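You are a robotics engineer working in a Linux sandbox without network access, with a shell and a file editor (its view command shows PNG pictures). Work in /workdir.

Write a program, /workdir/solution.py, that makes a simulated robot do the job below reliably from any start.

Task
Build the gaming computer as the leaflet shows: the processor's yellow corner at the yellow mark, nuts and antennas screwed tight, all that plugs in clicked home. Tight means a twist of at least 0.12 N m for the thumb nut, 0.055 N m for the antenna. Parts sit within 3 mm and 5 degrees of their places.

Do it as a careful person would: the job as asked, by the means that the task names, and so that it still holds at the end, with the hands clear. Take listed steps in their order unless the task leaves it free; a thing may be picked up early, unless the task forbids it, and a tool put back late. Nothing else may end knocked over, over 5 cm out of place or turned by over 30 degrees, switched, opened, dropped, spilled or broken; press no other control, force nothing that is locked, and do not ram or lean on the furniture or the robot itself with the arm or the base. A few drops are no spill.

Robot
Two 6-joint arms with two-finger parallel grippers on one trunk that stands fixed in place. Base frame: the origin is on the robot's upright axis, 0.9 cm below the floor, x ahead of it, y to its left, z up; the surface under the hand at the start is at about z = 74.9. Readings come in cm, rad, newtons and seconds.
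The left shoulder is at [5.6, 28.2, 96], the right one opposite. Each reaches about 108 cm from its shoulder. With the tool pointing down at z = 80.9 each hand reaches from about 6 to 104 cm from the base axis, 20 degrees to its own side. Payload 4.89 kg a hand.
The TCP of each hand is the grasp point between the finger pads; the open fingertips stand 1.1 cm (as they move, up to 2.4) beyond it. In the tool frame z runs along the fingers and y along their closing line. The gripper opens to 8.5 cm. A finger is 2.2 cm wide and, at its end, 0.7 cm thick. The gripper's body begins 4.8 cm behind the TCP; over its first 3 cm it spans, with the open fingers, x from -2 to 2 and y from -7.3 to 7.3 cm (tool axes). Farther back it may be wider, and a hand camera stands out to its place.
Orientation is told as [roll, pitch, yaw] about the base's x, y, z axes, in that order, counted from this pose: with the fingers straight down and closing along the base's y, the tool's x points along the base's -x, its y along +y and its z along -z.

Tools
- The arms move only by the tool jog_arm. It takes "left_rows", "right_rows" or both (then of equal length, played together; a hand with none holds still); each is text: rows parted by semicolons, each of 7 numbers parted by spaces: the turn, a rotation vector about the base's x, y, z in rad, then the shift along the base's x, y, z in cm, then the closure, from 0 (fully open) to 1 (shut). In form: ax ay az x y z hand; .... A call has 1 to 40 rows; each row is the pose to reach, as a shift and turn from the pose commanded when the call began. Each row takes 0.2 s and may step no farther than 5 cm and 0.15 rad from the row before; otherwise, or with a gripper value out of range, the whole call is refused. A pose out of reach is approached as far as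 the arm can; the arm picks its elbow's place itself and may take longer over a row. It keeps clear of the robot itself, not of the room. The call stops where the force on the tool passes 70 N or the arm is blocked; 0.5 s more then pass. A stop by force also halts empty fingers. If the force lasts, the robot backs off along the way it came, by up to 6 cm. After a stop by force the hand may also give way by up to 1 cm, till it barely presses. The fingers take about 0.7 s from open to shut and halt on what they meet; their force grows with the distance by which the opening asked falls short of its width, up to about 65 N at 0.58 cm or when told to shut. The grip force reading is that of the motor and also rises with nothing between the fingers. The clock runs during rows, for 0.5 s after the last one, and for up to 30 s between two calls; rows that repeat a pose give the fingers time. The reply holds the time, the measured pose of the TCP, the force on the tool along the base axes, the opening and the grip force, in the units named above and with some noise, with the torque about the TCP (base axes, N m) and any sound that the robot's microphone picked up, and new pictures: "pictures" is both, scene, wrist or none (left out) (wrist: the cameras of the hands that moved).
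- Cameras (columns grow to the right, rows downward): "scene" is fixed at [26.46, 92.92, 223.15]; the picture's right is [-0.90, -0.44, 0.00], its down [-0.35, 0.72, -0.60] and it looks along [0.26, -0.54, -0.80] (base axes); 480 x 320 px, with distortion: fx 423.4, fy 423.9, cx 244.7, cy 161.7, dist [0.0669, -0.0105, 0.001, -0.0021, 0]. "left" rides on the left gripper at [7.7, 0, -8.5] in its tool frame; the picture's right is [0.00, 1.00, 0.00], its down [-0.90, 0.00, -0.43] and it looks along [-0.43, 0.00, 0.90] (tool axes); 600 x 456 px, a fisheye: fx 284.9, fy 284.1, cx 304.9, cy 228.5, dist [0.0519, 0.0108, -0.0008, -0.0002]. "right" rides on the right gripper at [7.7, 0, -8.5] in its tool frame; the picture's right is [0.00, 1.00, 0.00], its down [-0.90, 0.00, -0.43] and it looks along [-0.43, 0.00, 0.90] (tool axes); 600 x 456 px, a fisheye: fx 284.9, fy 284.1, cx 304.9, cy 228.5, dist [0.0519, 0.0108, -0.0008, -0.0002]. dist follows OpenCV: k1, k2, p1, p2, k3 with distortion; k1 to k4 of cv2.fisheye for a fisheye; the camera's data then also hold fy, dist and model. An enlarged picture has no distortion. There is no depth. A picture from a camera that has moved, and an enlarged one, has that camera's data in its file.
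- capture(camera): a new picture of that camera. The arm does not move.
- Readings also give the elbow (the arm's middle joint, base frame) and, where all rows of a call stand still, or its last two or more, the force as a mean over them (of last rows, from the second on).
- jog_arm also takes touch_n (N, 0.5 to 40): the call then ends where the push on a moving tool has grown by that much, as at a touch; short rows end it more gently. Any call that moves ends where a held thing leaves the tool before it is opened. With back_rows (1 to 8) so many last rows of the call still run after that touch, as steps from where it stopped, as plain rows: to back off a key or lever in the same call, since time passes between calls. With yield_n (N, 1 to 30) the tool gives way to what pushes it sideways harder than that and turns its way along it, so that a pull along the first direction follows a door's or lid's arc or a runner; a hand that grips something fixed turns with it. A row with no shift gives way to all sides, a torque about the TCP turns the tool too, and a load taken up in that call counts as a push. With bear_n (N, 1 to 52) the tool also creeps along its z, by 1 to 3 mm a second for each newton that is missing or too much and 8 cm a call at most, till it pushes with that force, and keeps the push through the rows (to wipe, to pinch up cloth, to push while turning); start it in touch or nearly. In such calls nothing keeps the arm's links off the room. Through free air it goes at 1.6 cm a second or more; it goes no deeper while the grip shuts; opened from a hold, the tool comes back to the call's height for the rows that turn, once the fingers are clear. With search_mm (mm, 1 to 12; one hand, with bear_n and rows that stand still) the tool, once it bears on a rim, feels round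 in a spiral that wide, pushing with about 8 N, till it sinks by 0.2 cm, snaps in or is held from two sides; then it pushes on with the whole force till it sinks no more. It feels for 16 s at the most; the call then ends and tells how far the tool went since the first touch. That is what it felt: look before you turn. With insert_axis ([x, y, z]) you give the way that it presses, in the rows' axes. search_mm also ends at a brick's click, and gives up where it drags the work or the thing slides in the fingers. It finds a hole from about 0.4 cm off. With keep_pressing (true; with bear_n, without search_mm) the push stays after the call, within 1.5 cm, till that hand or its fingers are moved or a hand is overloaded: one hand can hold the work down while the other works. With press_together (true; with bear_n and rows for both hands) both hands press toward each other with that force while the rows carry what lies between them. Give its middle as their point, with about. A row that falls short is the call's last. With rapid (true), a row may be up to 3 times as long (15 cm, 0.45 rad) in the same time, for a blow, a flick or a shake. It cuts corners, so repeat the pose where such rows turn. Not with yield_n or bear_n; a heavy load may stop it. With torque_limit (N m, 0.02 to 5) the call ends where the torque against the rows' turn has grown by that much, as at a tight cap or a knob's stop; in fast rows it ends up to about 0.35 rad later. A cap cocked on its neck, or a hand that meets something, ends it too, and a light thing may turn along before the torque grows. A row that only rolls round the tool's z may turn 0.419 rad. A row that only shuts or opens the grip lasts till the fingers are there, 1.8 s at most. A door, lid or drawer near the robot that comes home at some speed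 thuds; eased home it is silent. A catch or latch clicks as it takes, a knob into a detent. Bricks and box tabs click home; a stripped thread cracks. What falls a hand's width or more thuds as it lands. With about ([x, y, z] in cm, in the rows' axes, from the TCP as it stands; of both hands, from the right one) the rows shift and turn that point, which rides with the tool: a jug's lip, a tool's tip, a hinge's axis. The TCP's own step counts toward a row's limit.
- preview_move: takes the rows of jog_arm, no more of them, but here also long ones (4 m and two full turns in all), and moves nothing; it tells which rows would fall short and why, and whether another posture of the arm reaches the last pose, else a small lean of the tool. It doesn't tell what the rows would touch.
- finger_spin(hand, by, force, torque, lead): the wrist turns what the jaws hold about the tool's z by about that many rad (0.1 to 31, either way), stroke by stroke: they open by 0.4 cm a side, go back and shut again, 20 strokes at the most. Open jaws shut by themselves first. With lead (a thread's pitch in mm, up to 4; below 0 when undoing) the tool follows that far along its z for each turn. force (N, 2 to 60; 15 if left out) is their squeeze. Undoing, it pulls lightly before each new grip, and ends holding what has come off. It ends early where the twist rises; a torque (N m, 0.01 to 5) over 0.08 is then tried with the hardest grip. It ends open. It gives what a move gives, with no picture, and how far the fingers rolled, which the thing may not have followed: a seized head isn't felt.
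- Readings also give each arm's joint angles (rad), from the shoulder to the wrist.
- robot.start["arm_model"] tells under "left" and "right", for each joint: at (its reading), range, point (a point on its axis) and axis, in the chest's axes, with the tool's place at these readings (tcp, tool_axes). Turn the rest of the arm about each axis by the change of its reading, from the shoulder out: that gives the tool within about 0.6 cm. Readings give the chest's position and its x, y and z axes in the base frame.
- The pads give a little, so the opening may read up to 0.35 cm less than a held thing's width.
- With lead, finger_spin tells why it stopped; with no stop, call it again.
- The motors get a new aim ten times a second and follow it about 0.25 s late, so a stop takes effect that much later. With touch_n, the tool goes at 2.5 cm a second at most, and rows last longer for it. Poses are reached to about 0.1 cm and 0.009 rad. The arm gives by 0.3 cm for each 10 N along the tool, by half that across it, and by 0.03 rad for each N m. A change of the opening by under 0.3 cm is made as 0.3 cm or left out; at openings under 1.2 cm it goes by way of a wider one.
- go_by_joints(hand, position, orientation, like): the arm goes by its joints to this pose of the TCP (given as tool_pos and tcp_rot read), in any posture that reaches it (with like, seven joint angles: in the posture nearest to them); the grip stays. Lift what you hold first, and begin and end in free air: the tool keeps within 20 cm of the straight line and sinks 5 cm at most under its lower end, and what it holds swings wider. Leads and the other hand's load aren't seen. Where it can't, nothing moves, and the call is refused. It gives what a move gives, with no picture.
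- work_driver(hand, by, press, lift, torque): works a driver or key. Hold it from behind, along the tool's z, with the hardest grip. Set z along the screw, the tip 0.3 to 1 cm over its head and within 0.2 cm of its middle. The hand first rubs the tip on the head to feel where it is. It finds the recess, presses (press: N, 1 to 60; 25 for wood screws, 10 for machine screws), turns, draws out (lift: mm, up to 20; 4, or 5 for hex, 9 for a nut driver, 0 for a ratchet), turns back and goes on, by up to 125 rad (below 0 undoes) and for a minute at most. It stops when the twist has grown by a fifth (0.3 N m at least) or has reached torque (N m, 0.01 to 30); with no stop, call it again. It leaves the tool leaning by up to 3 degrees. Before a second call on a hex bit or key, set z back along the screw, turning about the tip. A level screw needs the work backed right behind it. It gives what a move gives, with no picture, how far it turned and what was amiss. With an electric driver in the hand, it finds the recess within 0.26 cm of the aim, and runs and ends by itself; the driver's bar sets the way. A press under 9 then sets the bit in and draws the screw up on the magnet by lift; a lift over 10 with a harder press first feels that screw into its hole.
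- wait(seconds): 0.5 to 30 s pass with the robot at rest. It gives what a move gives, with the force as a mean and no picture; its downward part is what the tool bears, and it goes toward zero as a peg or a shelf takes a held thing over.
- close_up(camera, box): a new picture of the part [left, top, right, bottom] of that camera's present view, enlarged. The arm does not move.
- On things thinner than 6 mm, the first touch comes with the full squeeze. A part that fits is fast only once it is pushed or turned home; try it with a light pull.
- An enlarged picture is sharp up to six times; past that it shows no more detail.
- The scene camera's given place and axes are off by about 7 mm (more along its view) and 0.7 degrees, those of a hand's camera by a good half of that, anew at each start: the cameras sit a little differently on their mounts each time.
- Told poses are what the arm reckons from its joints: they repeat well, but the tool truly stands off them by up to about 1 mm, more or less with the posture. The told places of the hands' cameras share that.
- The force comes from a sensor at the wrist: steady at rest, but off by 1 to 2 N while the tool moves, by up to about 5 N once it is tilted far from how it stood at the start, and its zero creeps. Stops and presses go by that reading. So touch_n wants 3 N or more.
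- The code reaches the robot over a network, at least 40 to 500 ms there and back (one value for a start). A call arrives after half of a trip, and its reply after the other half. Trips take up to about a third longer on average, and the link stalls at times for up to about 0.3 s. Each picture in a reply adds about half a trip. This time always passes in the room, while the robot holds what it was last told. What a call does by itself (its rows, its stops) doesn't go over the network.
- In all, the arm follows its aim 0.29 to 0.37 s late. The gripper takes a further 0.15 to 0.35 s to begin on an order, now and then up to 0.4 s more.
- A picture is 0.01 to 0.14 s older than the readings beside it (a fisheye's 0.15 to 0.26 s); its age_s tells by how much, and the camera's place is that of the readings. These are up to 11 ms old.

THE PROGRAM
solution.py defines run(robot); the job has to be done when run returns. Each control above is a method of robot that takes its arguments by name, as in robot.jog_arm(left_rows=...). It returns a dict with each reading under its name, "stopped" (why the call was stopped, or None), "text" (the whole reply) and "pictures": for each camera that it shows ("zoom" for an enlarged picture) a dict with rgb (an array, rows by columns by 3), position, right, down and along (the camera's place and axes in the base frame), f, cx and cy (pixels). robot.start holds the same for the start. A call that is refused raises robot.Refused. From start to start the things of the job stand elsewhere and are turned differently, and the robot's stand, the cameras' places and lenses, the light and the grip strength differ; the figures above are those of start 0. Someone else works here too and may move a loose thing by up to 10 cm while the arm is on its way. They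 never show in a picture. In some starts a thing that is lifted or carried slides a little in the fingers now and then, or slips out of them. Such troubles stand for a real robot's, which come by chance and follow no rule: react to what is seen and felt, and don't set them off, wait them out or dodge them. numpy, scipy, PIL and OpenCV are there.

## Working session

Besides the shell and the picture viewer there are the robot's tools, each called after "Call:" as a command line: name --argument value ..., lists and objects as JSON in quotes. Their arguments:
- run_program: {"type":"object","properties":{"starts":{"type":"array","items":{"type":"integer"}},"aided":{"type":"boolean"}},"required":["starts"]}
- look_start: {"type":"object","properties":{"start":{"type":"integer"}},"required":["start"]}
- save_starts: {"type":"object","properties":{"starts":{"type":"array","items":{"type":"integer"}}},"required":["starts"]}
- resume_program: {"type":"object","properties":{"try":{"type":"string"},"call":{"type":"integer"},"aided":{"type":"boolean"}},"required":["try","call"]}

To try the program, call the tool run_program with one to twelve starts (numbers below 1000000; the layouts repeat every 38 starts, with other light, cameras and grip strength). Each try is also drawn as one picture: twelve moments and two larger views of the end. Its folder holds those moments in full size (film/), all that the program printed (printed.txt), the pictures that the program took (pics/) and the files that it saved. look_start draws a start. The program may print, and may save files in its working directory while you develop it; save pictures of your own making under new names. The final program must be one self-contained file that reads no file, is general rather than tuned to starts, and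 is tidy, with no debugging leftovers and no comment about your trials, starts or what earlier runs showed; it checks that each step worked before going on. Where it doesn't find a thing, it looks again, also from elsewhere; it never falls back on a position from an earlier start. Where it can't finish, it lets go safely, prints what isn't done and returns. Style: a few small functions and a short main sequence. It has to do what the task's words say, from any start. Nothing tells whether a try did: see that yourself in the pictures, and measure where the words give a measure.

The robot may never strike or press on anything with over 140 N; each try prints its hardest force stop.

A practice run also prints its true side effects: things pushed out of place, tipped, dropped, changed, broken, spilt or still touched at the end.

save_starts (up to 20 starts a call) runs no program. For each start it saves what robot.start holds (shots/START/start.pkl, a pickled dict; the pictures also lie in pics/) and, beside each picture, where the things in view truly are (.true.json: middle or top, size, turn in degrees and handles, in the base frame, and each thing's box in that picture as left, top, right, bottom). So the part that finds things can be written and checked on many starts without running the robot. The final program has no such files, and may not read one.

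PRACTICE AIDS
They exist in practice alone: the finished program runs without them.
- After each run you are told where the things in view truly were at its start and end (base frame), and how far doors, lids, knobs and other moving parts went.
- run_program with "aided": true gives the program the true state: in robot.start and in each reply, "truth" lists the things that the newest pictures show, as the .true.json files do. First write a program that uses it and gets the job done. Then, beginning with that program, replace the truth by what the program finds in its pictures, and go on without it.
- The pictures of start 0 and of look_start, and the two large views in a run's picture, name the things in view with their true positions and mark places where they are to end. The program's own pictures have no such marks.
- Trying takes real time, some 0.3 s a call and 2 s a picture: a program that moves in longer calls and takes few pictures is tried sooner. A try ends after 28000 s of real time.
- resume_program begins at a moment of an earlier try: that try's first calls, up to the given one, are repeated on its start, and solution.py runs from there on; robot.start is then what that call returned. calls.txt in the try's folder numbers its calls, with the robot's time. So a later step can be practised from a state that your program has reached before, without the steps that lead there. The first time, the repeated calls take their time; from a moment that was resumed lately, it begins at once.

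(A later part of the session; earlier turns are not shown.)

```bash
cd /workdir; wc -l src/* dev/x_dbg.py; cat src/a_geom.py src/b_shapes.py src/c_arm.py
```

```text
  132 src/a_geom.py
  232 src/b_shapes.py
  145 src/c_arm.py
   30 src/d_world.py
   96 src/e_plan.py
  225 src/f_vision.py
  115 src/g_bench.py
  130 src/h_survey.py
  149 src/h_track.py
  190 src/i_moves.py
  224 src/j_skills.py
   56 src/k_main.py
  111 dev/x_dbg.py
 1835 total
"""Builds the gaming computer of the leaflet with two arms and their hand cameras.

Every thing is a model of boxes and rods. The hand cameras fit these models to their pictures, a planner picks
an arm and a grip that is free of collisions at both ends, and each part is checked once it is in its seat.
Lengths are in cm, angles in rad; poses are 4 x 4 matrices in the base frame.
"""
import functools
import itertools
from dataclasses import dataclass, replace

import cv2
import numpy as np
from scipy.optimize import least_squares
from scipy.spatial import ConvexHull
from scipy.spatial.transform import Rotation

X, Y, Z = np.eye(3)
NOTHING = np.zeros((0, 4, 3))
RANDOM = np.random.default_rng(0)


class Trouble(Exception):
    """A step did not work."""


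# ---------------------------------------------------------------------------------------------------- geometry

def pose(shift=(0, 0, 0), turn=(0, 0, 0)):
    """Poses from shifts and rotation vectors."""
    shift, turn = np.broadcast_arrays(np.asarray(shift, float), np.asarray(turn, float))
    T = np.tile(np.eye(4), shift.shape[:-1] + (1, 1))
    T[..., :3, :3] = Rotation.from_rotvec(turn.reshape(-1, 3).copy()).as_matrix().reshape(shift.shape + (3,))
    T[..., :3, 3] = shift
    return T


def from_axes(x, y, z, origin=(0, 0, 0)):
    u, _, v = np.linalg.svd(np.c_[x, y, z])
    T = np.eye(4)
    T[:3, :3], T[:3, 3] = u @ v, origin
    return T


def yawed(angles):
    return pose(turn=np.multiply.outer(angles, Z))


def scaling(factor):
    return np.diag([factor, factor, factor, 1.0])


def inv(T):
    return np.linalg.inv(T)


def apply(T, points):
    return np.asarray(points, float) @ T[:3, :3].T + T[:3, 3]


def carry(T, rows):
    """Moves items that consist of a point followed by vectors, by one pose or by many."""
    moved = rows @ np.swapaxes(T[..., None, :3, :3], -1, -2)
    moved[..., 0, :] += T[..., None, :3, 3]
    return moved


def about(point, change):
    """The motion that shifts by change[:3] and turns by change[3:] about a point."""
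    return pose(point + change[..., :3], change[..., 3:6]) @ pose(-point)


def rotvec(T):
    return Rotation.from_matrix(T[..., :3, :3]).as_rotvec()


def norm(v):
    return np.sqrt(dot(v, v))


def dot(a, b):
    return np.einsum("...i,...i", a, b)


def unit(v):
    return v / (norm(v)[..., None] + 1e-12)


def gap(A, B):
    """How far apart two poses are: the distance and the angle."""
    return norm(A[..., :3, 3] - B[..., :3, 3]), norm(rotvec(inv(A) @ B))


def corners(solids):
    signs = np.array([(1, *s) for s in itertools.product((-1, 1), repeat=3)])
    return (signs @ solids).reshape(solids.shape[:-3] + (-1, 3))


def clearance(movers, obstacles, enough=1.5):
    """For each set of boxes in movers, its distance from the obstacle boxes (a box: its middle and half axes)."""
    result = np.full(len(movers), float(enough))
    axes, halves = unit(obstacles[:, 1:]), norm(obstacles[:, 1:])
    for first in range(0, len(movers), 200):
        chunk = movers[first:first + 200]
        local = np.tensordot(chunk[:, :, 0], axes, (2, 2)) - dot(obstacles[:, :1], axes)
        rough = norm(np.maximum(abs(local) - halves, 0)) - norm(norm(chunk[:, :, 1:]))[..., None]
        i, j, n = np.nonzero(rough < enough)
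        spans, apart = np.concatenate([chunk[i, j, 1:], obstacles[n, 1:]], 1), chunk[i, j, :1] - obstacles[n, :1]
        near = separation(unit(spans), spans, apart) < enough
        i, spans, apart = i[near], spans[near], apart[near]
        crossed = np.cross(spans[:, :3, None], spans[:, None, 3:]).reshape(-1, 9, 3) + 1e-6 * X
        np.minimum.at(result, first + i, separation(unit(np.concatenate([spans, crossed], 1)), spans, apart))
    return result


def separation(directions, spans, apart):
    return (abs(dot(directions, apart)) - abs(directions @ np.swapaxes(spans, 1, 2)).sum(2)).max(1)


def hidden(points, eye, solids):
    """Which points lie behind one of the boxes, seen from the eye."""
    if not len(points):
        return np.zeros(0, bool)
    sight, offset = unit(points.mean(0) - eye), solids[:, 0] - eye
    solids = solids[norm(np.cross(offset, sight)) < norm(norm(solids[:, 1:])) + norm(np.ptp(points, axis=0))]
    halves = norm(solids[:, 1:])
    axes = unit(solids[:, 1:]) / np.maximum(halves - 0.02, 0.01)[..., None]
    start = np.tensordot(points, axes, (1, 2)) - dot(solids[:, :1], axes)
    way = dot(eye - solids[:, :1], axes) - start + 1e-9
    enter, leave = ((-np.sign(way) - start) / way).max(2), ((np.sign(way) - start) / way).min(2)
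    return ((enter < leave) & (leave > 0) & (enter < 0.9)).any(1)


# ------------------------------------------------------------------------------------------------------ shapes

COLOURS = {"black": (52, 51, 50), "grey": (115, 114, 114), "white": (222, 222, 220), "board": (80, 160, 110),
           "green": (55, 195, 95), "teal": (15, 115, 90), "tray": (90, 120, 165), "blue": (25, 60, 155),
           "purple": (85, 35, 135), "red": (165, 45, 35), "orange": (205, 105, 35), "yellow": (215, 190, 55),
           "gold": (165, 135, 35)}


@dataclass
class Shape:
    """Edge samples (point, direction, two face normals) with their radii, skin samples (point, normal times area)
    with their colours, boxes that hold the thing and boxes that lie within it."""
    edges: np.ndarray
    radii: np.ndarray
    skin: np.ndarray
    colours: np.ndarray
    solids: np.ndarray
    cores: np.ndarray

    def moved(self, T):
        return Shape(carry(T, self.edges), self.radii, carry(T, self.skin), self.colours, carry(T, self.solids),
                     carry(T, self.cores))


def joined(*shapes):
    return Shape(*(np.concatenate(arrays) for arrays in zip(*(vars(shape).values() for shape in shapes))))


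def box(x0, x1, y0, y1, z0, z1):
    low, high = np.array([x0, y0, z0]), np.array([x1, y1, z1])
    return np.vstack([(low + high) / 2, np.diag(abs(high - low) / 2)])


def spread(start, end, step):
    count = max(1, int(norm(end - start) / step))
    return start + np.outer((np.arange(count) + 0.5) / count, end - start)


def prism(outline, z0, z1, colour, core=1.0, radius=0.0):
    """An upright convex prism; with no height, a mark that is printed on a face."""
    low = np.c_[outline, np.full(len(outline), z0)]
    rise, middle, size = (z1 - z0) * Z, low.mean(0), np.ptp(low, axis=0)
    normals = unit(np.cross(np.roll(low, -1, 0) - low, Z))
    step = np.clip(size[:2].min() / 8, 0.6, 1.5)
    edges, skin = [], []
    for p, q, normal, before in zip(low, np.roll(low, -1, 0), normals, np.roll(normals, 1, 0)):
        lines = [(p + rise, q + rise, Z, normal), (p, q, -Z, normal), (p, p + rise, normal, before)]
        for start, end, a, b in lines if z1 > z0 else [(p, q, Z, Z)]:
            edges += [(point, unit(end - start), a, b) for point in spread(start, end, 0.3)]
        wall = [point for foot in spread(p, q, step) for point in spread(foot, foot + rise, step)]
        skin += [(point, normal * norm(q - p) * (z1 - z0) / len(wall)) for point in wall if z1 > z0]
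    half = size * core / 2
    lid = [point for row in spread(middle - half * X, middle + half * X, step)
           for point in spread(row - half * Y, row + half * Y, step)]
    area = size[0] * size[1] * core / len(lid)
    skin += [(point + rise, Z * area) for point in lid] + [(point, -Z * area) for point in lid if z1 > z0]
    solids, cores = (np.array([np.vstack([middle + rise / 2, np.diag(size * share + rise) / 2])])[:int(z1 > z0)]
                     for share in (1, core))
    skin = np.array(skin)[:len(skin) if colour else 0]
    return Shape(np.array(edges), np.full(len(edges), radius), skin, np.full(len(skin), colour, "U8"), solids, cores)


def block(x, y, width, depth, z0, z1, colour=None, radius=0.0):
    outline = [x, y] + np.array([(-1, -1), (1, -1), (1, 1), (-1, 1)]) * [width / 2, depth / 2]
    return prism(outline, z0, z1, colour, radius=radius)


def rod(x, y, diameter, z0, z1, colour=None):
    angles = np.linspace(0, 2 * np.pi, 12 if diameter < 1 else 24, endpoint=False)
    return prism([x, y] + diameter / 2 * np.c_[np.cos(angles), np.sin(angles)], z0, z1, colour, core=0.7)


def socket(x, y, width, depth, z0, z1, colour, wall=0.34):
    """A rim with a chamfered mouth, for a plug of the given width and depth."""
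    return joined(block(x, y, width + 2 * wall, depth + 2 * wall, z0, z1, colour),
                  block(x, y, width + 0.3, depth + 0.3, z1, z1))


def hull(*sides):
    """A box for the jaws to take that has no edges of its own."""
    return Shape(NOTHING, np.zeros(0), NOTHING[:, :2], np.zeros(0, "U8"), box(*sides)[None], NOTHING)


def corner_mark(x, y, z):
    return prism(np.array([(x, y), (x + 0.7, y), (x, y + 0.7)]), z, z, "yellow", core=0.4)


def tray(*fittings):
    rims = [block(*side, 0, 1.0) for s in (-1, 1) for side in ((12.35 * s, 0, 0.5, 25), (0, 13.35 * s, 23, 0.5))]
    return joined(block(0, 0, 24.4, 26.4, 0, 0.4, "tray"), *rims, *fittings)


POWER_BUTTON = hull(13.2, 14.9, 6.7, 8.4, 3.5, 4.3)
FRAME = joined(
    block(0, 0, 32.9, 20.9, 0.8, 1.2, "grey"), block(-5.32, 0, 21.85, 19.6, 1.84, 2, "board"),
    block(-15, 3.2, 1.59, 12.46, 2, 3.6, "white"), block(11.6, 6.2, 8.36, 6.95, 1.2, 3.58, "grey"),
    block(11.6, -4.8, 8.39, 10, 1.2, 1.8, "grey"), socket(9.8, 6.2, 1.2, 0.45, 3.58, 4.43, "black"),
    socket(-7.8, 3.6, 4, 4, 2, 2.53, "white"), socket(-8.5, -5, 3.4, 3.4, 2, 2.27, "grey", 0.21),
    POWER_BUTTON,
    socket(2.2, -5.8, 5, 0.8, 2, 3, "black"), socket(2.6, -8.7, 2.2, 0.16, 2, 2.8, "black"),
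    socket(-8.3, -8.2, 8.4, 0.16, 2, 2.8, "black"), corner_mark(-10.7, 0.7, 2.01),
    *(socket(11.6, y, 7, 0.7, 1.8, 3.61, "black") for y in (-8.2, -4.8, -1.4)),
    *(block(x, 2.6, 0.84, 14, 2, 2.55, "white") for x in (0.8, 3.6)),
    *(rod(x, 3.6, *size, "white") for x in (-12.8, -2.8) for size in ((0.79, 2, 3.02), (0.42, 3.02, 4.55))),
    *(rod(-15, y, 0.43, 3.6, 4.6, "gold") for y in (-2, 8.5)))
LEFT_TRAY = tray(block(-7, -8.8, 2.4, 2.4, 0.4, 1.2, "grey"))
RIGHT_TRAY = tray(
    block(6.5, -10, 6.36, 2.11, 0.4, 1.51, "grey"), block(6.5, -6.2, 3.55, 1.49, 0.4, 1.32, "grey"),
    block(-0.5, -9.5, 2.54, 1.8, 0.4, 1.35, "grey"), block(-2, 10.4, 12.6, 4.3, 0.4, 1.33, "grey"),
    *(block(x, -4, 1.49, 14.6, 0.4, 1.1, "grey") for x in (-9.2, -5.2)),
    *(block(6, y, 8.35, 2.04, 0.4, 2.33, "grey") for y in (-2.2, 1.4, 5)))
STANDING = from_axes(X, Z, -Y)


@dataclass
class Kind:
    """A sort of part, upright with the origin under its middle.

    grips: which of its boxes the jaws take to mount it, along which axis, how deep from its top, and at what cost.
    mouth: how high over home it meets its seat. rests: how high it may stay once it has gone in by a light push.
    turns: in how many ways it fits. torque: the twist that counts as tight.
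    mistaken: the axis of a half turn after which it looks much the same but doesn't fit."""
    shape: Shape
    grips: tuple
    mouth: float
    rests: float
    turns: int = 1
    clicks: bool = True
    torque: float = 0
    mistaken: tuple = (0, 0, 0)


PROCESSOR_MARK = corner_mark(-1.95, -1.95, 0.18)
PROCESSOR = Kind(
    joined(block(0, 0, 3.6, 2.92, 0.17, 0.5, "white", 0.06), block(0, 0, 4, 4, 0, 0.17, "board"), PROCESSOR_MARK),
    ((0, 1, 0.3, 0),), 0.3, 0.25, clicks=False)
COOLER = Kind(
    joined(block(0, 0, 5.5, 10.96, 0.6, 3.2, "grey"), block(0, 0, 4, 4, 0, 0.6, "orange"),
           block(0, 0, 11.53, 1.55, 0.3, 0.6, "white"), *(rod(x, 0, 0.6, 0.6, 0.6) for x in (-5, 5)),
           *(block(0, y, 4, 0.125, 3.2, 3.2) for y in 0.3305 * (np.arange(1, 33) - 16.5)),
           *(block(x, 0, 0.22, 10.96, 3.2, 3.45, "black") for x in (-2.64, 2.64)),
           *(block(0, y, 5.5, d, 3.2, 3.45, "black") for y, d in ((-5.37, 0.22), (0, 0.5), (5.37, 0.22)))),
    ((0, 0, 1.5, 0),), 1.6, 0.3, turns=2, clicks=False)
NUT = Kind(
    joined(rod(0, 0, 1.84, 3, 4.4, "gold"), rod(0, 0, 1.1, 0, 3, "gold"), rod(0, 0, 0.47, 4.4, 4.4)),
    ((0, 0, 1.2, 0),), 1.2, 0.6, turns=24, clicks=False, torque=0.12)
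FAN = Kind(
    joined(block(0, 0, 5, 5, 0, 1.5, "black"), rod(0, 0, 4.7, 1.5, 1.5, "white"), rod(0, 0, 1.7, 1.47, 1.47)),
    ((0, 0, 0.9, 0), (0, 1, 0.9, 0)), 0.4, 0.3, turns=4, mistaken=(1, 0, 0))
HEAT_SINK = Kind(
    joined(hull(-1.7, 1.7, -1.7, 1.7, 0, 1.5), block(0, 0, 3.4, 3.4, 0, 0.23, "blue"),
           *(block(0, 0.41 * n, 3.4, 0.12, 0.23, 1.5, "blue") for n in range(-4, 5))),
    ((0, 0, 1.0, 0), (0, 1, 1.0, 1)), 0.4, 0.3, turns=2)
MEMORY = Kind(
    joined(block(0, 0, 0.66, 13.33, 0.66, 3.62, "red", 0.13), block(0, 0, 0.74, 10.05, 3.12, 3.9, "white", 0.05),
           block(0, -2.81, 0.13, 7.71, 0, 0.66, "yellow"), block(0, 4.01, 0.13, 5.31, 0, 0.66, "yellow")),
    ((0, 0, 1.3, 0),), 0.54, 0.35, mistaken=(0, 0, 1))
SOUND_CARD = Kind(
    joined(block(0, 0, 5.4, 0.16, 0.83, 4.96, "blue"), block(0, 0, 4.6, 1.04, 0.83, 4.55, "white"),
           block(0, 0, 2.2, 0.16, 0, 0.83, "yellow")),
    ((1, 1, 1.6, 0), (0, 0, 2.2, 1)), 0.79, 0.55, turns=2)
POWER_MODULE = Kind(
    joined(block(0, 0, 5.3, 1.4, 1.08, 3.4, "yellow", 0.13), block(0, 0, 5, 0.8, 0, 1.08, "yellow")),
    ((0, 0, 1.9, 0), (0, 1, 1.9, 0.5)), 0.99, 0.6, turns=2)
GRAPHICS_CARD = Kind(
    joined(hull(-7.5, 7.5, -1.9, 0.42, 0.85, 6.8), hull(-4.2, 4.2, -1.9, 0.42, 0, 6.8),
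           block(0, 0, 15, 0.17, 0.85, 6.8, "board"), block(0, -0.99, 14.5, 1.82, 0.9, 6.55, "black", 0.18),
           block(0, 0.25, 14.5, 0.34, 0.9, 6.56, "white"), block(0, -1.02, 10, 1.2, 6.55, 6.69, "orange"),
           block(-3.69, 0, 1.02, 0.16, 0, 0.85, "yellow"), block(0.66, 0, 7.08, 0.16, 0, 0.85, "yellow"),
           *(rod(x, 3.78, size, 1.9, 1.9, colour).moved(STANDING)
             for x in (-3.6, 3.6) for size, colour in ((5.04, "grey"), (1.63, "orange")))),
    ((0, 1, 2.4, 0),), 0.79, 0.5)
FLASH_KEY = Kind(
    joined(block(0, 0, 1.8, 0.87, 1.08, 4.95, "green", 0.18), block(0, 0, 1.2, 0.45, 0, 1.08, "yellow")),
    ((0, 0, 2.2, 0), (0, 1, 2.2, 0.5)), 0.87, 0.62, turns=2)
ANTENNA = Kind(
    joined(rod(0, 0, 1.27, 1.13, 8.25, "black"), rod(0, 0, 1.3, 0, 1.13, "gold"), hull(-0.3, 0.3, -0.3, 0.3, 8, 8.7)),
    ((0, 0, 2.2, 0),), 1.0, 0.6, turns=24, clicks=False, torque=0.055)


def drive(colour):
    return Kind(block(0, 0, 7, 0.7, 0, 10, colour, 0.1), ((0, 0, 2.6, 0), (0, 1, 2.6, 1)), 1.82, 1.4, turns=2)


# The leaflet's steps in order: name, kind, tray, place in that tray, seat in the frame.
STEPS = (
    ("processor", PROCESSOR, "left", (-7, -8.8, 1.2), (-7.8, 3.6, 2.3)),
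    ("cooler", COOLER, "left", (4.5, -4.5, 0.4), (-7.8, 3.6, 2.8)),
    ("first thumb nut", NUT, "left", (-4.5, -3, 0.4), (-12.8, 3.6, 3.4)),
    ("second thumb nut", NUT, "left", (-9, -3, 0.4), (-2.8, 3.6, 3.4)),
    ("first fan", FAN, "left", (8, 8, 0.4), (-7.8, 6.35, 5.95)),
    ("second fan", FAN, "left", (1.2, 8, 0.4), (-7.8, 0.85, 5.95)),
    ("heat sink", HEAT_SINK, "left", (-6.8, 3.5, 0.4), (-8.5, -5, 2.25)),
    ("first memory stick", MEMORY, "right", (-9.2, -4, 0.45), (0.8, 2.6, 2)),
    ("second memory stick", MEMORY, "right", (-5.2, -4, 0.45), (3.6, 2.6, 2)),
    ("power module", POWER_MODULE, "right", (6.5, -10, 0.45), (2.2, -5.8, 2)),
    ("sound card", SOUND_CARD, "right", (6.5, -6.2, 0.45), (2.6, -8.7, 2)),
    ("graphics card", GRAPHICS_CARD, "right", (-2, 10.4, 0.45), (-8.3, -8.2, 2)),
    ("purple drive", drive("purple"), "right", (6, -2.2, 0.4), (11.6, -1.4, 1.8)),
    ("orange drive", drive("orange"), "right", (6, 1.4, 0.4), (11.6, -8.2, 1.8)),
    ("teal drive", drive("teal"), "right", (6, 5, 0.4), (11.6, -4.8, 1.8)),
    ("flash key", FLASH_KEY, "right", (-0.5, -9.5, 0.45), (9.8, 6.2, 3.6)),
    ("first antenna", ANTENNA, "left", (-4.5, 10, 0.4), (-15, 8.5, 3.6)),
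    ("second antenna", ANTENNA, "left", (-9, 10, 0.4), (-15, -2, 3.6)))


def fingertip(opening):
    """How far the fingertips stand beyond the TCP."""
    return np.sqrt(5.7 ** 2 - (opening / 2 - 0.6) ** 2) - 3.27


def open_pads():
    """The two pads of the open hand as its camera sees them, in tool axes."""
    angles, tip = np.linspace(0, np.pi / 2, 5), fingertip(8.5)
    corner = [0.61, tip - 0.49] + 0.49 * np.c_[np.cos(angles), np.sin(angles)]
    outline = np.vstack([(-1.1, tip - 3.73), (1.1, tip - 3.73), corner, corner[::-1] * [-1, 1]])
    pad = joined(prism(outline, 4.26, 4.41, None, 0.9), prism(outline, 4.41, 4.92, None, 0.9)).moved(STANDING)
    return joined(pad, pad.moved(pose(turn=np.pi * Z)))


def gripper(opening):
    """The boxes of a hand in its tool axes: four for the pads, two for their backs, and then the rest."""
    y, tip = opening / 2, fingertip(opening)
    finger = [(0.7, y, y + 0.75, tip - 3.8, tip), (1.1, y, y + 0.75, tip - 3.8, tip - 0.4),
              (0.75, y + 0.7, y + 1.35, tip - 3.9, tip - 0.65),
              (1.45, y + 0.3, 0.85 * y + 3.8, tip - 5.6, tip - 3.8), (2, y + 0.3, 0.5 * y + 5.3, tip - 7.5, tip - 5.6)]
    body = [(-2, 2, -3.8, 3.8, -8, -4.9), (-2, 2, -7.3, 7.3, -10.8, tip - 7.5), (-5.5, 3.3, -3.8, 3.8, -11.6, -7.9),
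            (6.2, 9.8, -1.6, 1.6, -12, -8.1), (3, 7, -1.6, 1.6, -13.5, -10), (-3.9, 3.9, -3.9, 3.9, -30, -10.3)]
    return np.array([box(-x, x, side * y0, side * y1, z0, z1) for x, y0, y1, z0, z1 in finger for side in (-1, 1)]
                    + [box(*sides) for sides in body])


# -------------------------------------------------------------------------------------------------------- arms

DOWN = np.diag([-1.0, 1, -1, 1])
UPPER_ARM, FOREARM, SIDE_STEP, WRIST, HAND = 42.5, 39.2, 13.4, 10.0, 24.2
STRETCH, WIDEST, SLACK = UPPER_ARM + FOREARM - 0.6, 8.5, 0.7


def camera_pose(picture):
    return from_axes(picture["right"], picture["down"], picture["along"], picture["position"])


def in_reach(postures):
    """These postures, drawn in as far as the arm's length asks."""
    postures = np.array(postures)
    postures[..., 1] = np.clip(postures[..., 1], 22, np.sqrt(STRETCH ** 2 - postures[..., 2] ** 2))
    return postures


class Arm:
    """One arm. Its posture is told by six numbers: the azimuth of the arm's plane, the wrist's radius and height
    in that plane, and the wrist's pitch, swing and roll."""

    def __init__(self, robot, side):
        self.robot, self.side, self.sign = robot, side, 1 if side == "left" else -1
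        self.base = np.array([6, 42 * self.sign, 96.0])
        self.load = self.hold = self.grip = None
        self.clicks = 0
        self.read(robot.start)
        self.aim, self.opening = self.tool, WIDEST
        self.mount, self.lens = inv(self.tool) @ camera_pose(robot.start["pictures"][side]), np.eye(4)

    def read(self, reply):
        turn = Rotation.from_euler("xyz", reply[self.side + "_tcp_rot"]).as_rotvec()
        self.tool = pose(reply[self.side + "_tool_pos"], turn) @ DOWN
        self.width, self.squeeze = reply[self.side + "_gripper_width"], reply[self.side + "_finger_force"]
        self.force, self.torque = np.array([reply[self.side + "_force"], reply[self.side + "_wrist_torque"]])
        self.clicks += "snap" in str(reply.get("heard"))
        if self.load:
            self.load.pose = self.tool @ self.hold
            if not self.holds(self.grip):
                self.load.holder = self.load = None
                self.aim = self.tool
                raise Trouble("it slipped out of the fingers")
        return reply

    def holds(self, grip):
        return self.squeeze > 5 and max(grip.width - 0.6, 0.3) < self.width < grip.width + 0.4

    def twist(self, point):
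        """The torque on the tool about the upright through a point."""
        return (self.torque + np.cross(self.tool[:3, 3] - point, self.force) / 100)[2]

    def posture(self, tool):
        wrist = tool[..., :3, 3] - HAND * tool[..., :3, 2] - self.base
        radius = np.sqrt(np.maximum(dot(wrist[..., :2], wrist[..., :2]) - SIDE_STEP ** 2, 1))
        azimuth = np.arctan2(wrist[..., 1], wrist[..., 0]) + self.sign * np.arctan2(SIDE_STEP, radius)
        local = pose(turn=-azimuth[..., None] * Z) @ tool @ DOWN
        dip, swing, roll = Rotation.from_matrix(local[..., :3, :3]).as_euler("YXZ").T
        return np.stack([azimuth, radius - WRIST * np.cos(dip), wrist[..., 2] + WRIST * np.sin(dip), -dip, swing, roll], -1)

    def wrist_pose(self, posture, pitch):
        azimuth, radius, height = posture.T[:3, ..., None]
        place = radius * X - self.sign * SIDE_STEP * Y + height * Z
        return pose(self.base, azimuth * Z) @ pose(place, -pitch[..., None] * Y)

    def tool_at(self, posture):
        swing, roll = posture.T[4:, ..., None]
        wrist = self.wrist_pose(posture, posture[..., 3])
        return wrist @ pose(WRIST * X, swing * X) @ pose(-HAND * Z, roll * Z) @ DOWN

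    def above(self, tool, height):
        return self.tool_at(in_reach(self.posture(pose(height * Z) @ tool)))

    def spare(self, tool):
        """How much reach is left at these poses; below zero where a joint would be beyond its range."""
        _, radius, height, pitch, swing, roll = self.posture(tool).T
        allowed = (abs(roll) < 2.97) & (abs(swing) < 1.15) & (pitch > -1) & (pitch < 2) & (radius > 20)
        return np.where(allowed, STRETCH - np.hypot(radius, height), -9)

    def solids(self, tools, hand=None):
        """The boxes of hand, wrist and forearm at each of these poses."""
        posture, s = self.posture(tools), self.sign
        span = np.minimum(norm(posture[:, 1:3]), UPPER_ARM + FOREARM)
        bend = np.arccos(np.clip((FOREARM ** 2 + span ** 2 - UPPER_ARM ** 2) / (2 * FOREARM * span), -1, 1))
        slope = np.arctan2(posture[:, 2], posture[:, 1]) - bend
        wrist = np.array([box(-5.8, 7, -4, 4, -4, 4), box(-4, 4, 4 * s, 18.5 * s, -4, 4)])
        forearm = np.array([box(-FOREARM, 0, 8.5 * s, 17 * s, -4.2, 4.2)])
        return np.concatenate([carry(tools, gripper(self.width) if hand is None else hand),
                               carry(self.wrist_pose(posture, posture[:, 3]), wrist),
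                               carry(self.wrist_pose(posture, slope), forearm)], 1)

    @property
    def body(self):
        return self.solids(self.tool[None])[0]

    def jog(self, tools, **options):
        """Plays these poses as rows, in as many calls as it takes or until a call is stopped; returns why, if so."""
        for first in range(0, len(tools), 40):
            chunk = np.array(tools[first:first + 40])
            rows = np.c_[rotvec(chunk @ inv(self.aim)), chunk[:, :3, 3] - self.aim[:3, 3],
                         np.full(len(chunk), 1 - self.opening / WIDEST)]
            text = ";".join(" ".join(f"{number:.5f}" for number in row) for row in rows)
            reply = self.read(self.robot.jog_arm(**{self.side + "_rows": text}, **options))
            distance, angle = gap(self.tool, chunk[-1])
            if reply["stopped"] or distance > 0.8 or angle > 0.06:
                self.aim = self.tool
                return reply["stopped"] or "it fell short"
            self.aim = chunk[-1]
        return None

    def line(self, goal, step=2.0, rest=1, **options):
        """Moves the tool straight to a pose."""
        distance, angle = gap(self.aim, goal)
        count = int(max(distance / step, angle / 0.1)) + 1
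        change = np.r_[goal[:3, 3] - self.aim[:3, 3], rotvec(goal @ inv(self.aim))]
        shares = np.minimum(np.arange(1, count + rest + 1) / count, 1)
        return self.jog(about(self.aim[:3, 3], np.outer(shares, change)) @ self.aim, **options)

    def shift(self, by, **options):
        return self.line(pose(by) @ self.aim, **options)

    def jaws(self, opening):
        self.opening = float(np.clip(opening, 0, WIDEST))
        return self.jog([self.aim] * 2)

    def press(self, force, **options):
        self.jog([self.aim] * 6, bear_n=force, insert_axis=[0, 0, -1], **options)
        self.aim = self.tool

    def let_go(self, holder):
        self.load.holder, self.load = holder, None
        self.jaws(self.width + SLACK)

    def path(self, postures):
        """The tool's poses along straight lines between postures, at most one row apart."""
        tools = []
        for start, end in zip(postures, postures[1:]):
            probe = self.tool_at(np.linspace(start, end, 13))
            distance, angle = gap(probe[:-1], probe[1:])
            count = int(12 * max(distance.max() / 4.4, angle.max() / 0.135)) + 1
            shares = np.r_[np.arange(count) + 0.5, count] / count
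            tools += list(self.tool_at(start + np.outer(shares, end - start)))
        return np.array(tools)
```

```bash
cd /workdir; cat src/d_world.py src/e_plan.py
```

```text
# ------------------------------------------------------------------------------------------------------ things


LEAFLET = block(0, 15.3, 42, 29.7, -0.3, 0, "white").moved(pose(turn=np.pi / 3 * X))


class Thing:
    def __init__(self, name, shape, scale, place):
        self.name, self.shape, self.scale, self.pose = name, shape.moved(scaling(scale)), scale, place
        self.size = np.ptp(corners(self.shape.solids), axis=0)
        self.middle = corners(self.shape.solids).min(0) + self.size / 2
        self.lost = False

    @property
    def centre(self):
        return apply(self.pose, self.middle)

    @property
    def solids(self):
        return carry(self.pose, self.shape.solids)


class Part(Thing):
    def __init__(self, name, kind, holder, nest, seat):
        super().__init__(name, kind.shape, holder.scale, holder.pose @ pose(np.multiply(nest, holder.scale)))
        self.kind, self.holder, self.seat = kind, holder, pose(np.multiply(seat, holder.scale))
        self.turns = yawed(np.arange(kind.turns) * 2 * np.pi / kind.turns)
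        self.lost, self.strayed, self.fast = kind is GRAPHICS_CARD, False, False


# ------------------------------------------------------------------------------------------------------- grips

TILTS = np.radians(np.arange(-67.5, 68, 7.5))


@dataclass
class Grips:
    """Ways to hold a part: the tool's pose in the part's axes, the width between the jaws, how deep they take it,
    what the grip costs, and whether the part can be mounted so."""
    tool: np.ndarray
    width: np.ndarray
    bite: np.ndarray
    cost: np.ndarray
    mounts: np.ndarray

    def __getitem__(self, which):
        return Grips(*(values[which] for values in vars(self).values()))

    def __len__(self):
        return len(self.cost)

    def some(self, count):
        """A mixed choice that favours the cheap ones."""
        return self[np.argsort(self.cost + 8 * RANDOM.random(len(self)))[:count]]

    def hands(self):
        """The boxes of the pads once they are shut, and of the hand as it comes with the jaws a little open."""
        made = {w: np.concatenate([gripper(w + 0.2)[:4], gripper(w + SLACK)]) for w in set(self.width)}
        return np.array([made[w] for w in self.width])


def side_grips(solid, axis, out, bite, extra, mounts):
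    """Grips that close along an axis of a box and come in over one of its sides."""
    half, closing = norm(solid[1:]), np.eye(3)[axis]
    sideways, width = np.cross(closing, out), 2 * half[axis]
    room = max(half @ abs(sideways) - 1.2, 0)
    count = int(room / 1.4 + 0.3)
    for offset, tilt, sign in itertools.product(np.arange(-count, count + 1) * room / max(count, 1), TILTS, (1, -1)):
        along = np.sin(tilt) * sideways - np.cos(tilt) * out
        height = half @ abs(out) - bite + 0.5 + 0.6 * (np.cos(tilt) + abs(np.sin(tilt)))
        origin = solid[0] + offset * sideways + height * out + (1.1 - fingertip(width)) * along
        cost = (3 * tilt ** 2 + 1.2 * abs(tilt) / max(bite, 0.3) + 0.25 * offset ** 2) * (1 if mounts else 0.15)
        tool = from_axes(np.cross(sign * closing, along), sign * closing, along, origin)
        yield tool, width, bite, cost + extra, mounts and abs(tilt) < 1.1


@functools.lru_cache(None)
def grips_of(part):
    mounting = {(index, axis): (bite * part.scale, cost) for index, axis, bite, cost in part.kind.grips}
    rows, boxes = [], enumerate(part.shape.solids[:2])
    for (index, solid), axis, out in itertools.product(boxes, range(3), (X, Y, Z, -X, -Y, -Z)):
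        size = 2 * norm(solid[1:])
        if out[2] > 0 and (index, axis) in mounting:
            rows += side_grips(solid, axis, out, *mounting[index, axis], True)
        elif out[axis] == 0 and 0.4 < size[axis] < WIDEST - SLACK:
            for bite in {np.clip(size @ abs(out) - 0.25, 0.35, most) for most in (1.0, 2.0)}:
                rows += side_grips(solid, axis, out, bite, 1 / bite + 0.5 / np.delete(size, axis).min(), False)
    grips = Grips(*map(np.array, zip(*rows)))
    return grips[clearance(carry(grips.tool, grips.hands()), part.shape.cores, 0.1) > -0.02]


@functools.lru_cache(None)
def pokes():
    """The shut fingertips with their lowest point at the origin, turned and tilted in every way."""
    rows = [(turn @ tool, *rest) for tool, *rest in side_grips(box(0, 0, 0, 0, 1, 1), 0, Z, 1, 0, True)
            for turn in yawed(np.arange(12) * np.pi / 12)]
    return Grips(*map(np.array, zip(*rows)))


def from_above(tools):
    return (tools[..., 2, 2] < -0.3) & (abs(tools[..., 2, 1]) < 0.5)


def grip_costs(arm, grips, places, obstacles):
    """What each grip costs with the part at each of these places; infinite where it can't be."""
    hands, costs = grips.hands(), np.full((len(places), len(grips)), np.inf)
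    tools = places[:, None] @ grips.tool
    place, grip = np.nonzero(from_above(tools))
    if len(grip):
        tools = tools[place, grip]
        spare = np.minimum(arm.spare(tools), arm.spare(pose(3 * Z) @ tools))
        place, grip, tools, spare = (values[spare > 0] for values in (place, grip, tools, spare))
    if len(grip):
        solids = arm.solids(tools, hands[grip])
        room = np.minimum(clearance(solids[:, :10], obstacles, 0.6), clearance(solids[:, 10:], obstacles, 0.9) - 0.2)
        roll = np.maximum(abs(arm.posture(tools)[:, 5]) - 1.5, 0)
        cost = grips.cost[grip] + 0.15 * np.maximum(3 - spare, 0) ** 2 + 6 * (0.6 - room) ** 3 + 0.1 * roll ** 2
        costs[place, grip] = np.where(room > 0.08, cost, np.inf)
    return costs


def cheapest(grips, costs):
    """The grips that can be at one of the places, each at its lowest cost."""
    return replace(grips, cost=costs.min(0))[np.isfinite(costs.min(0))]
```

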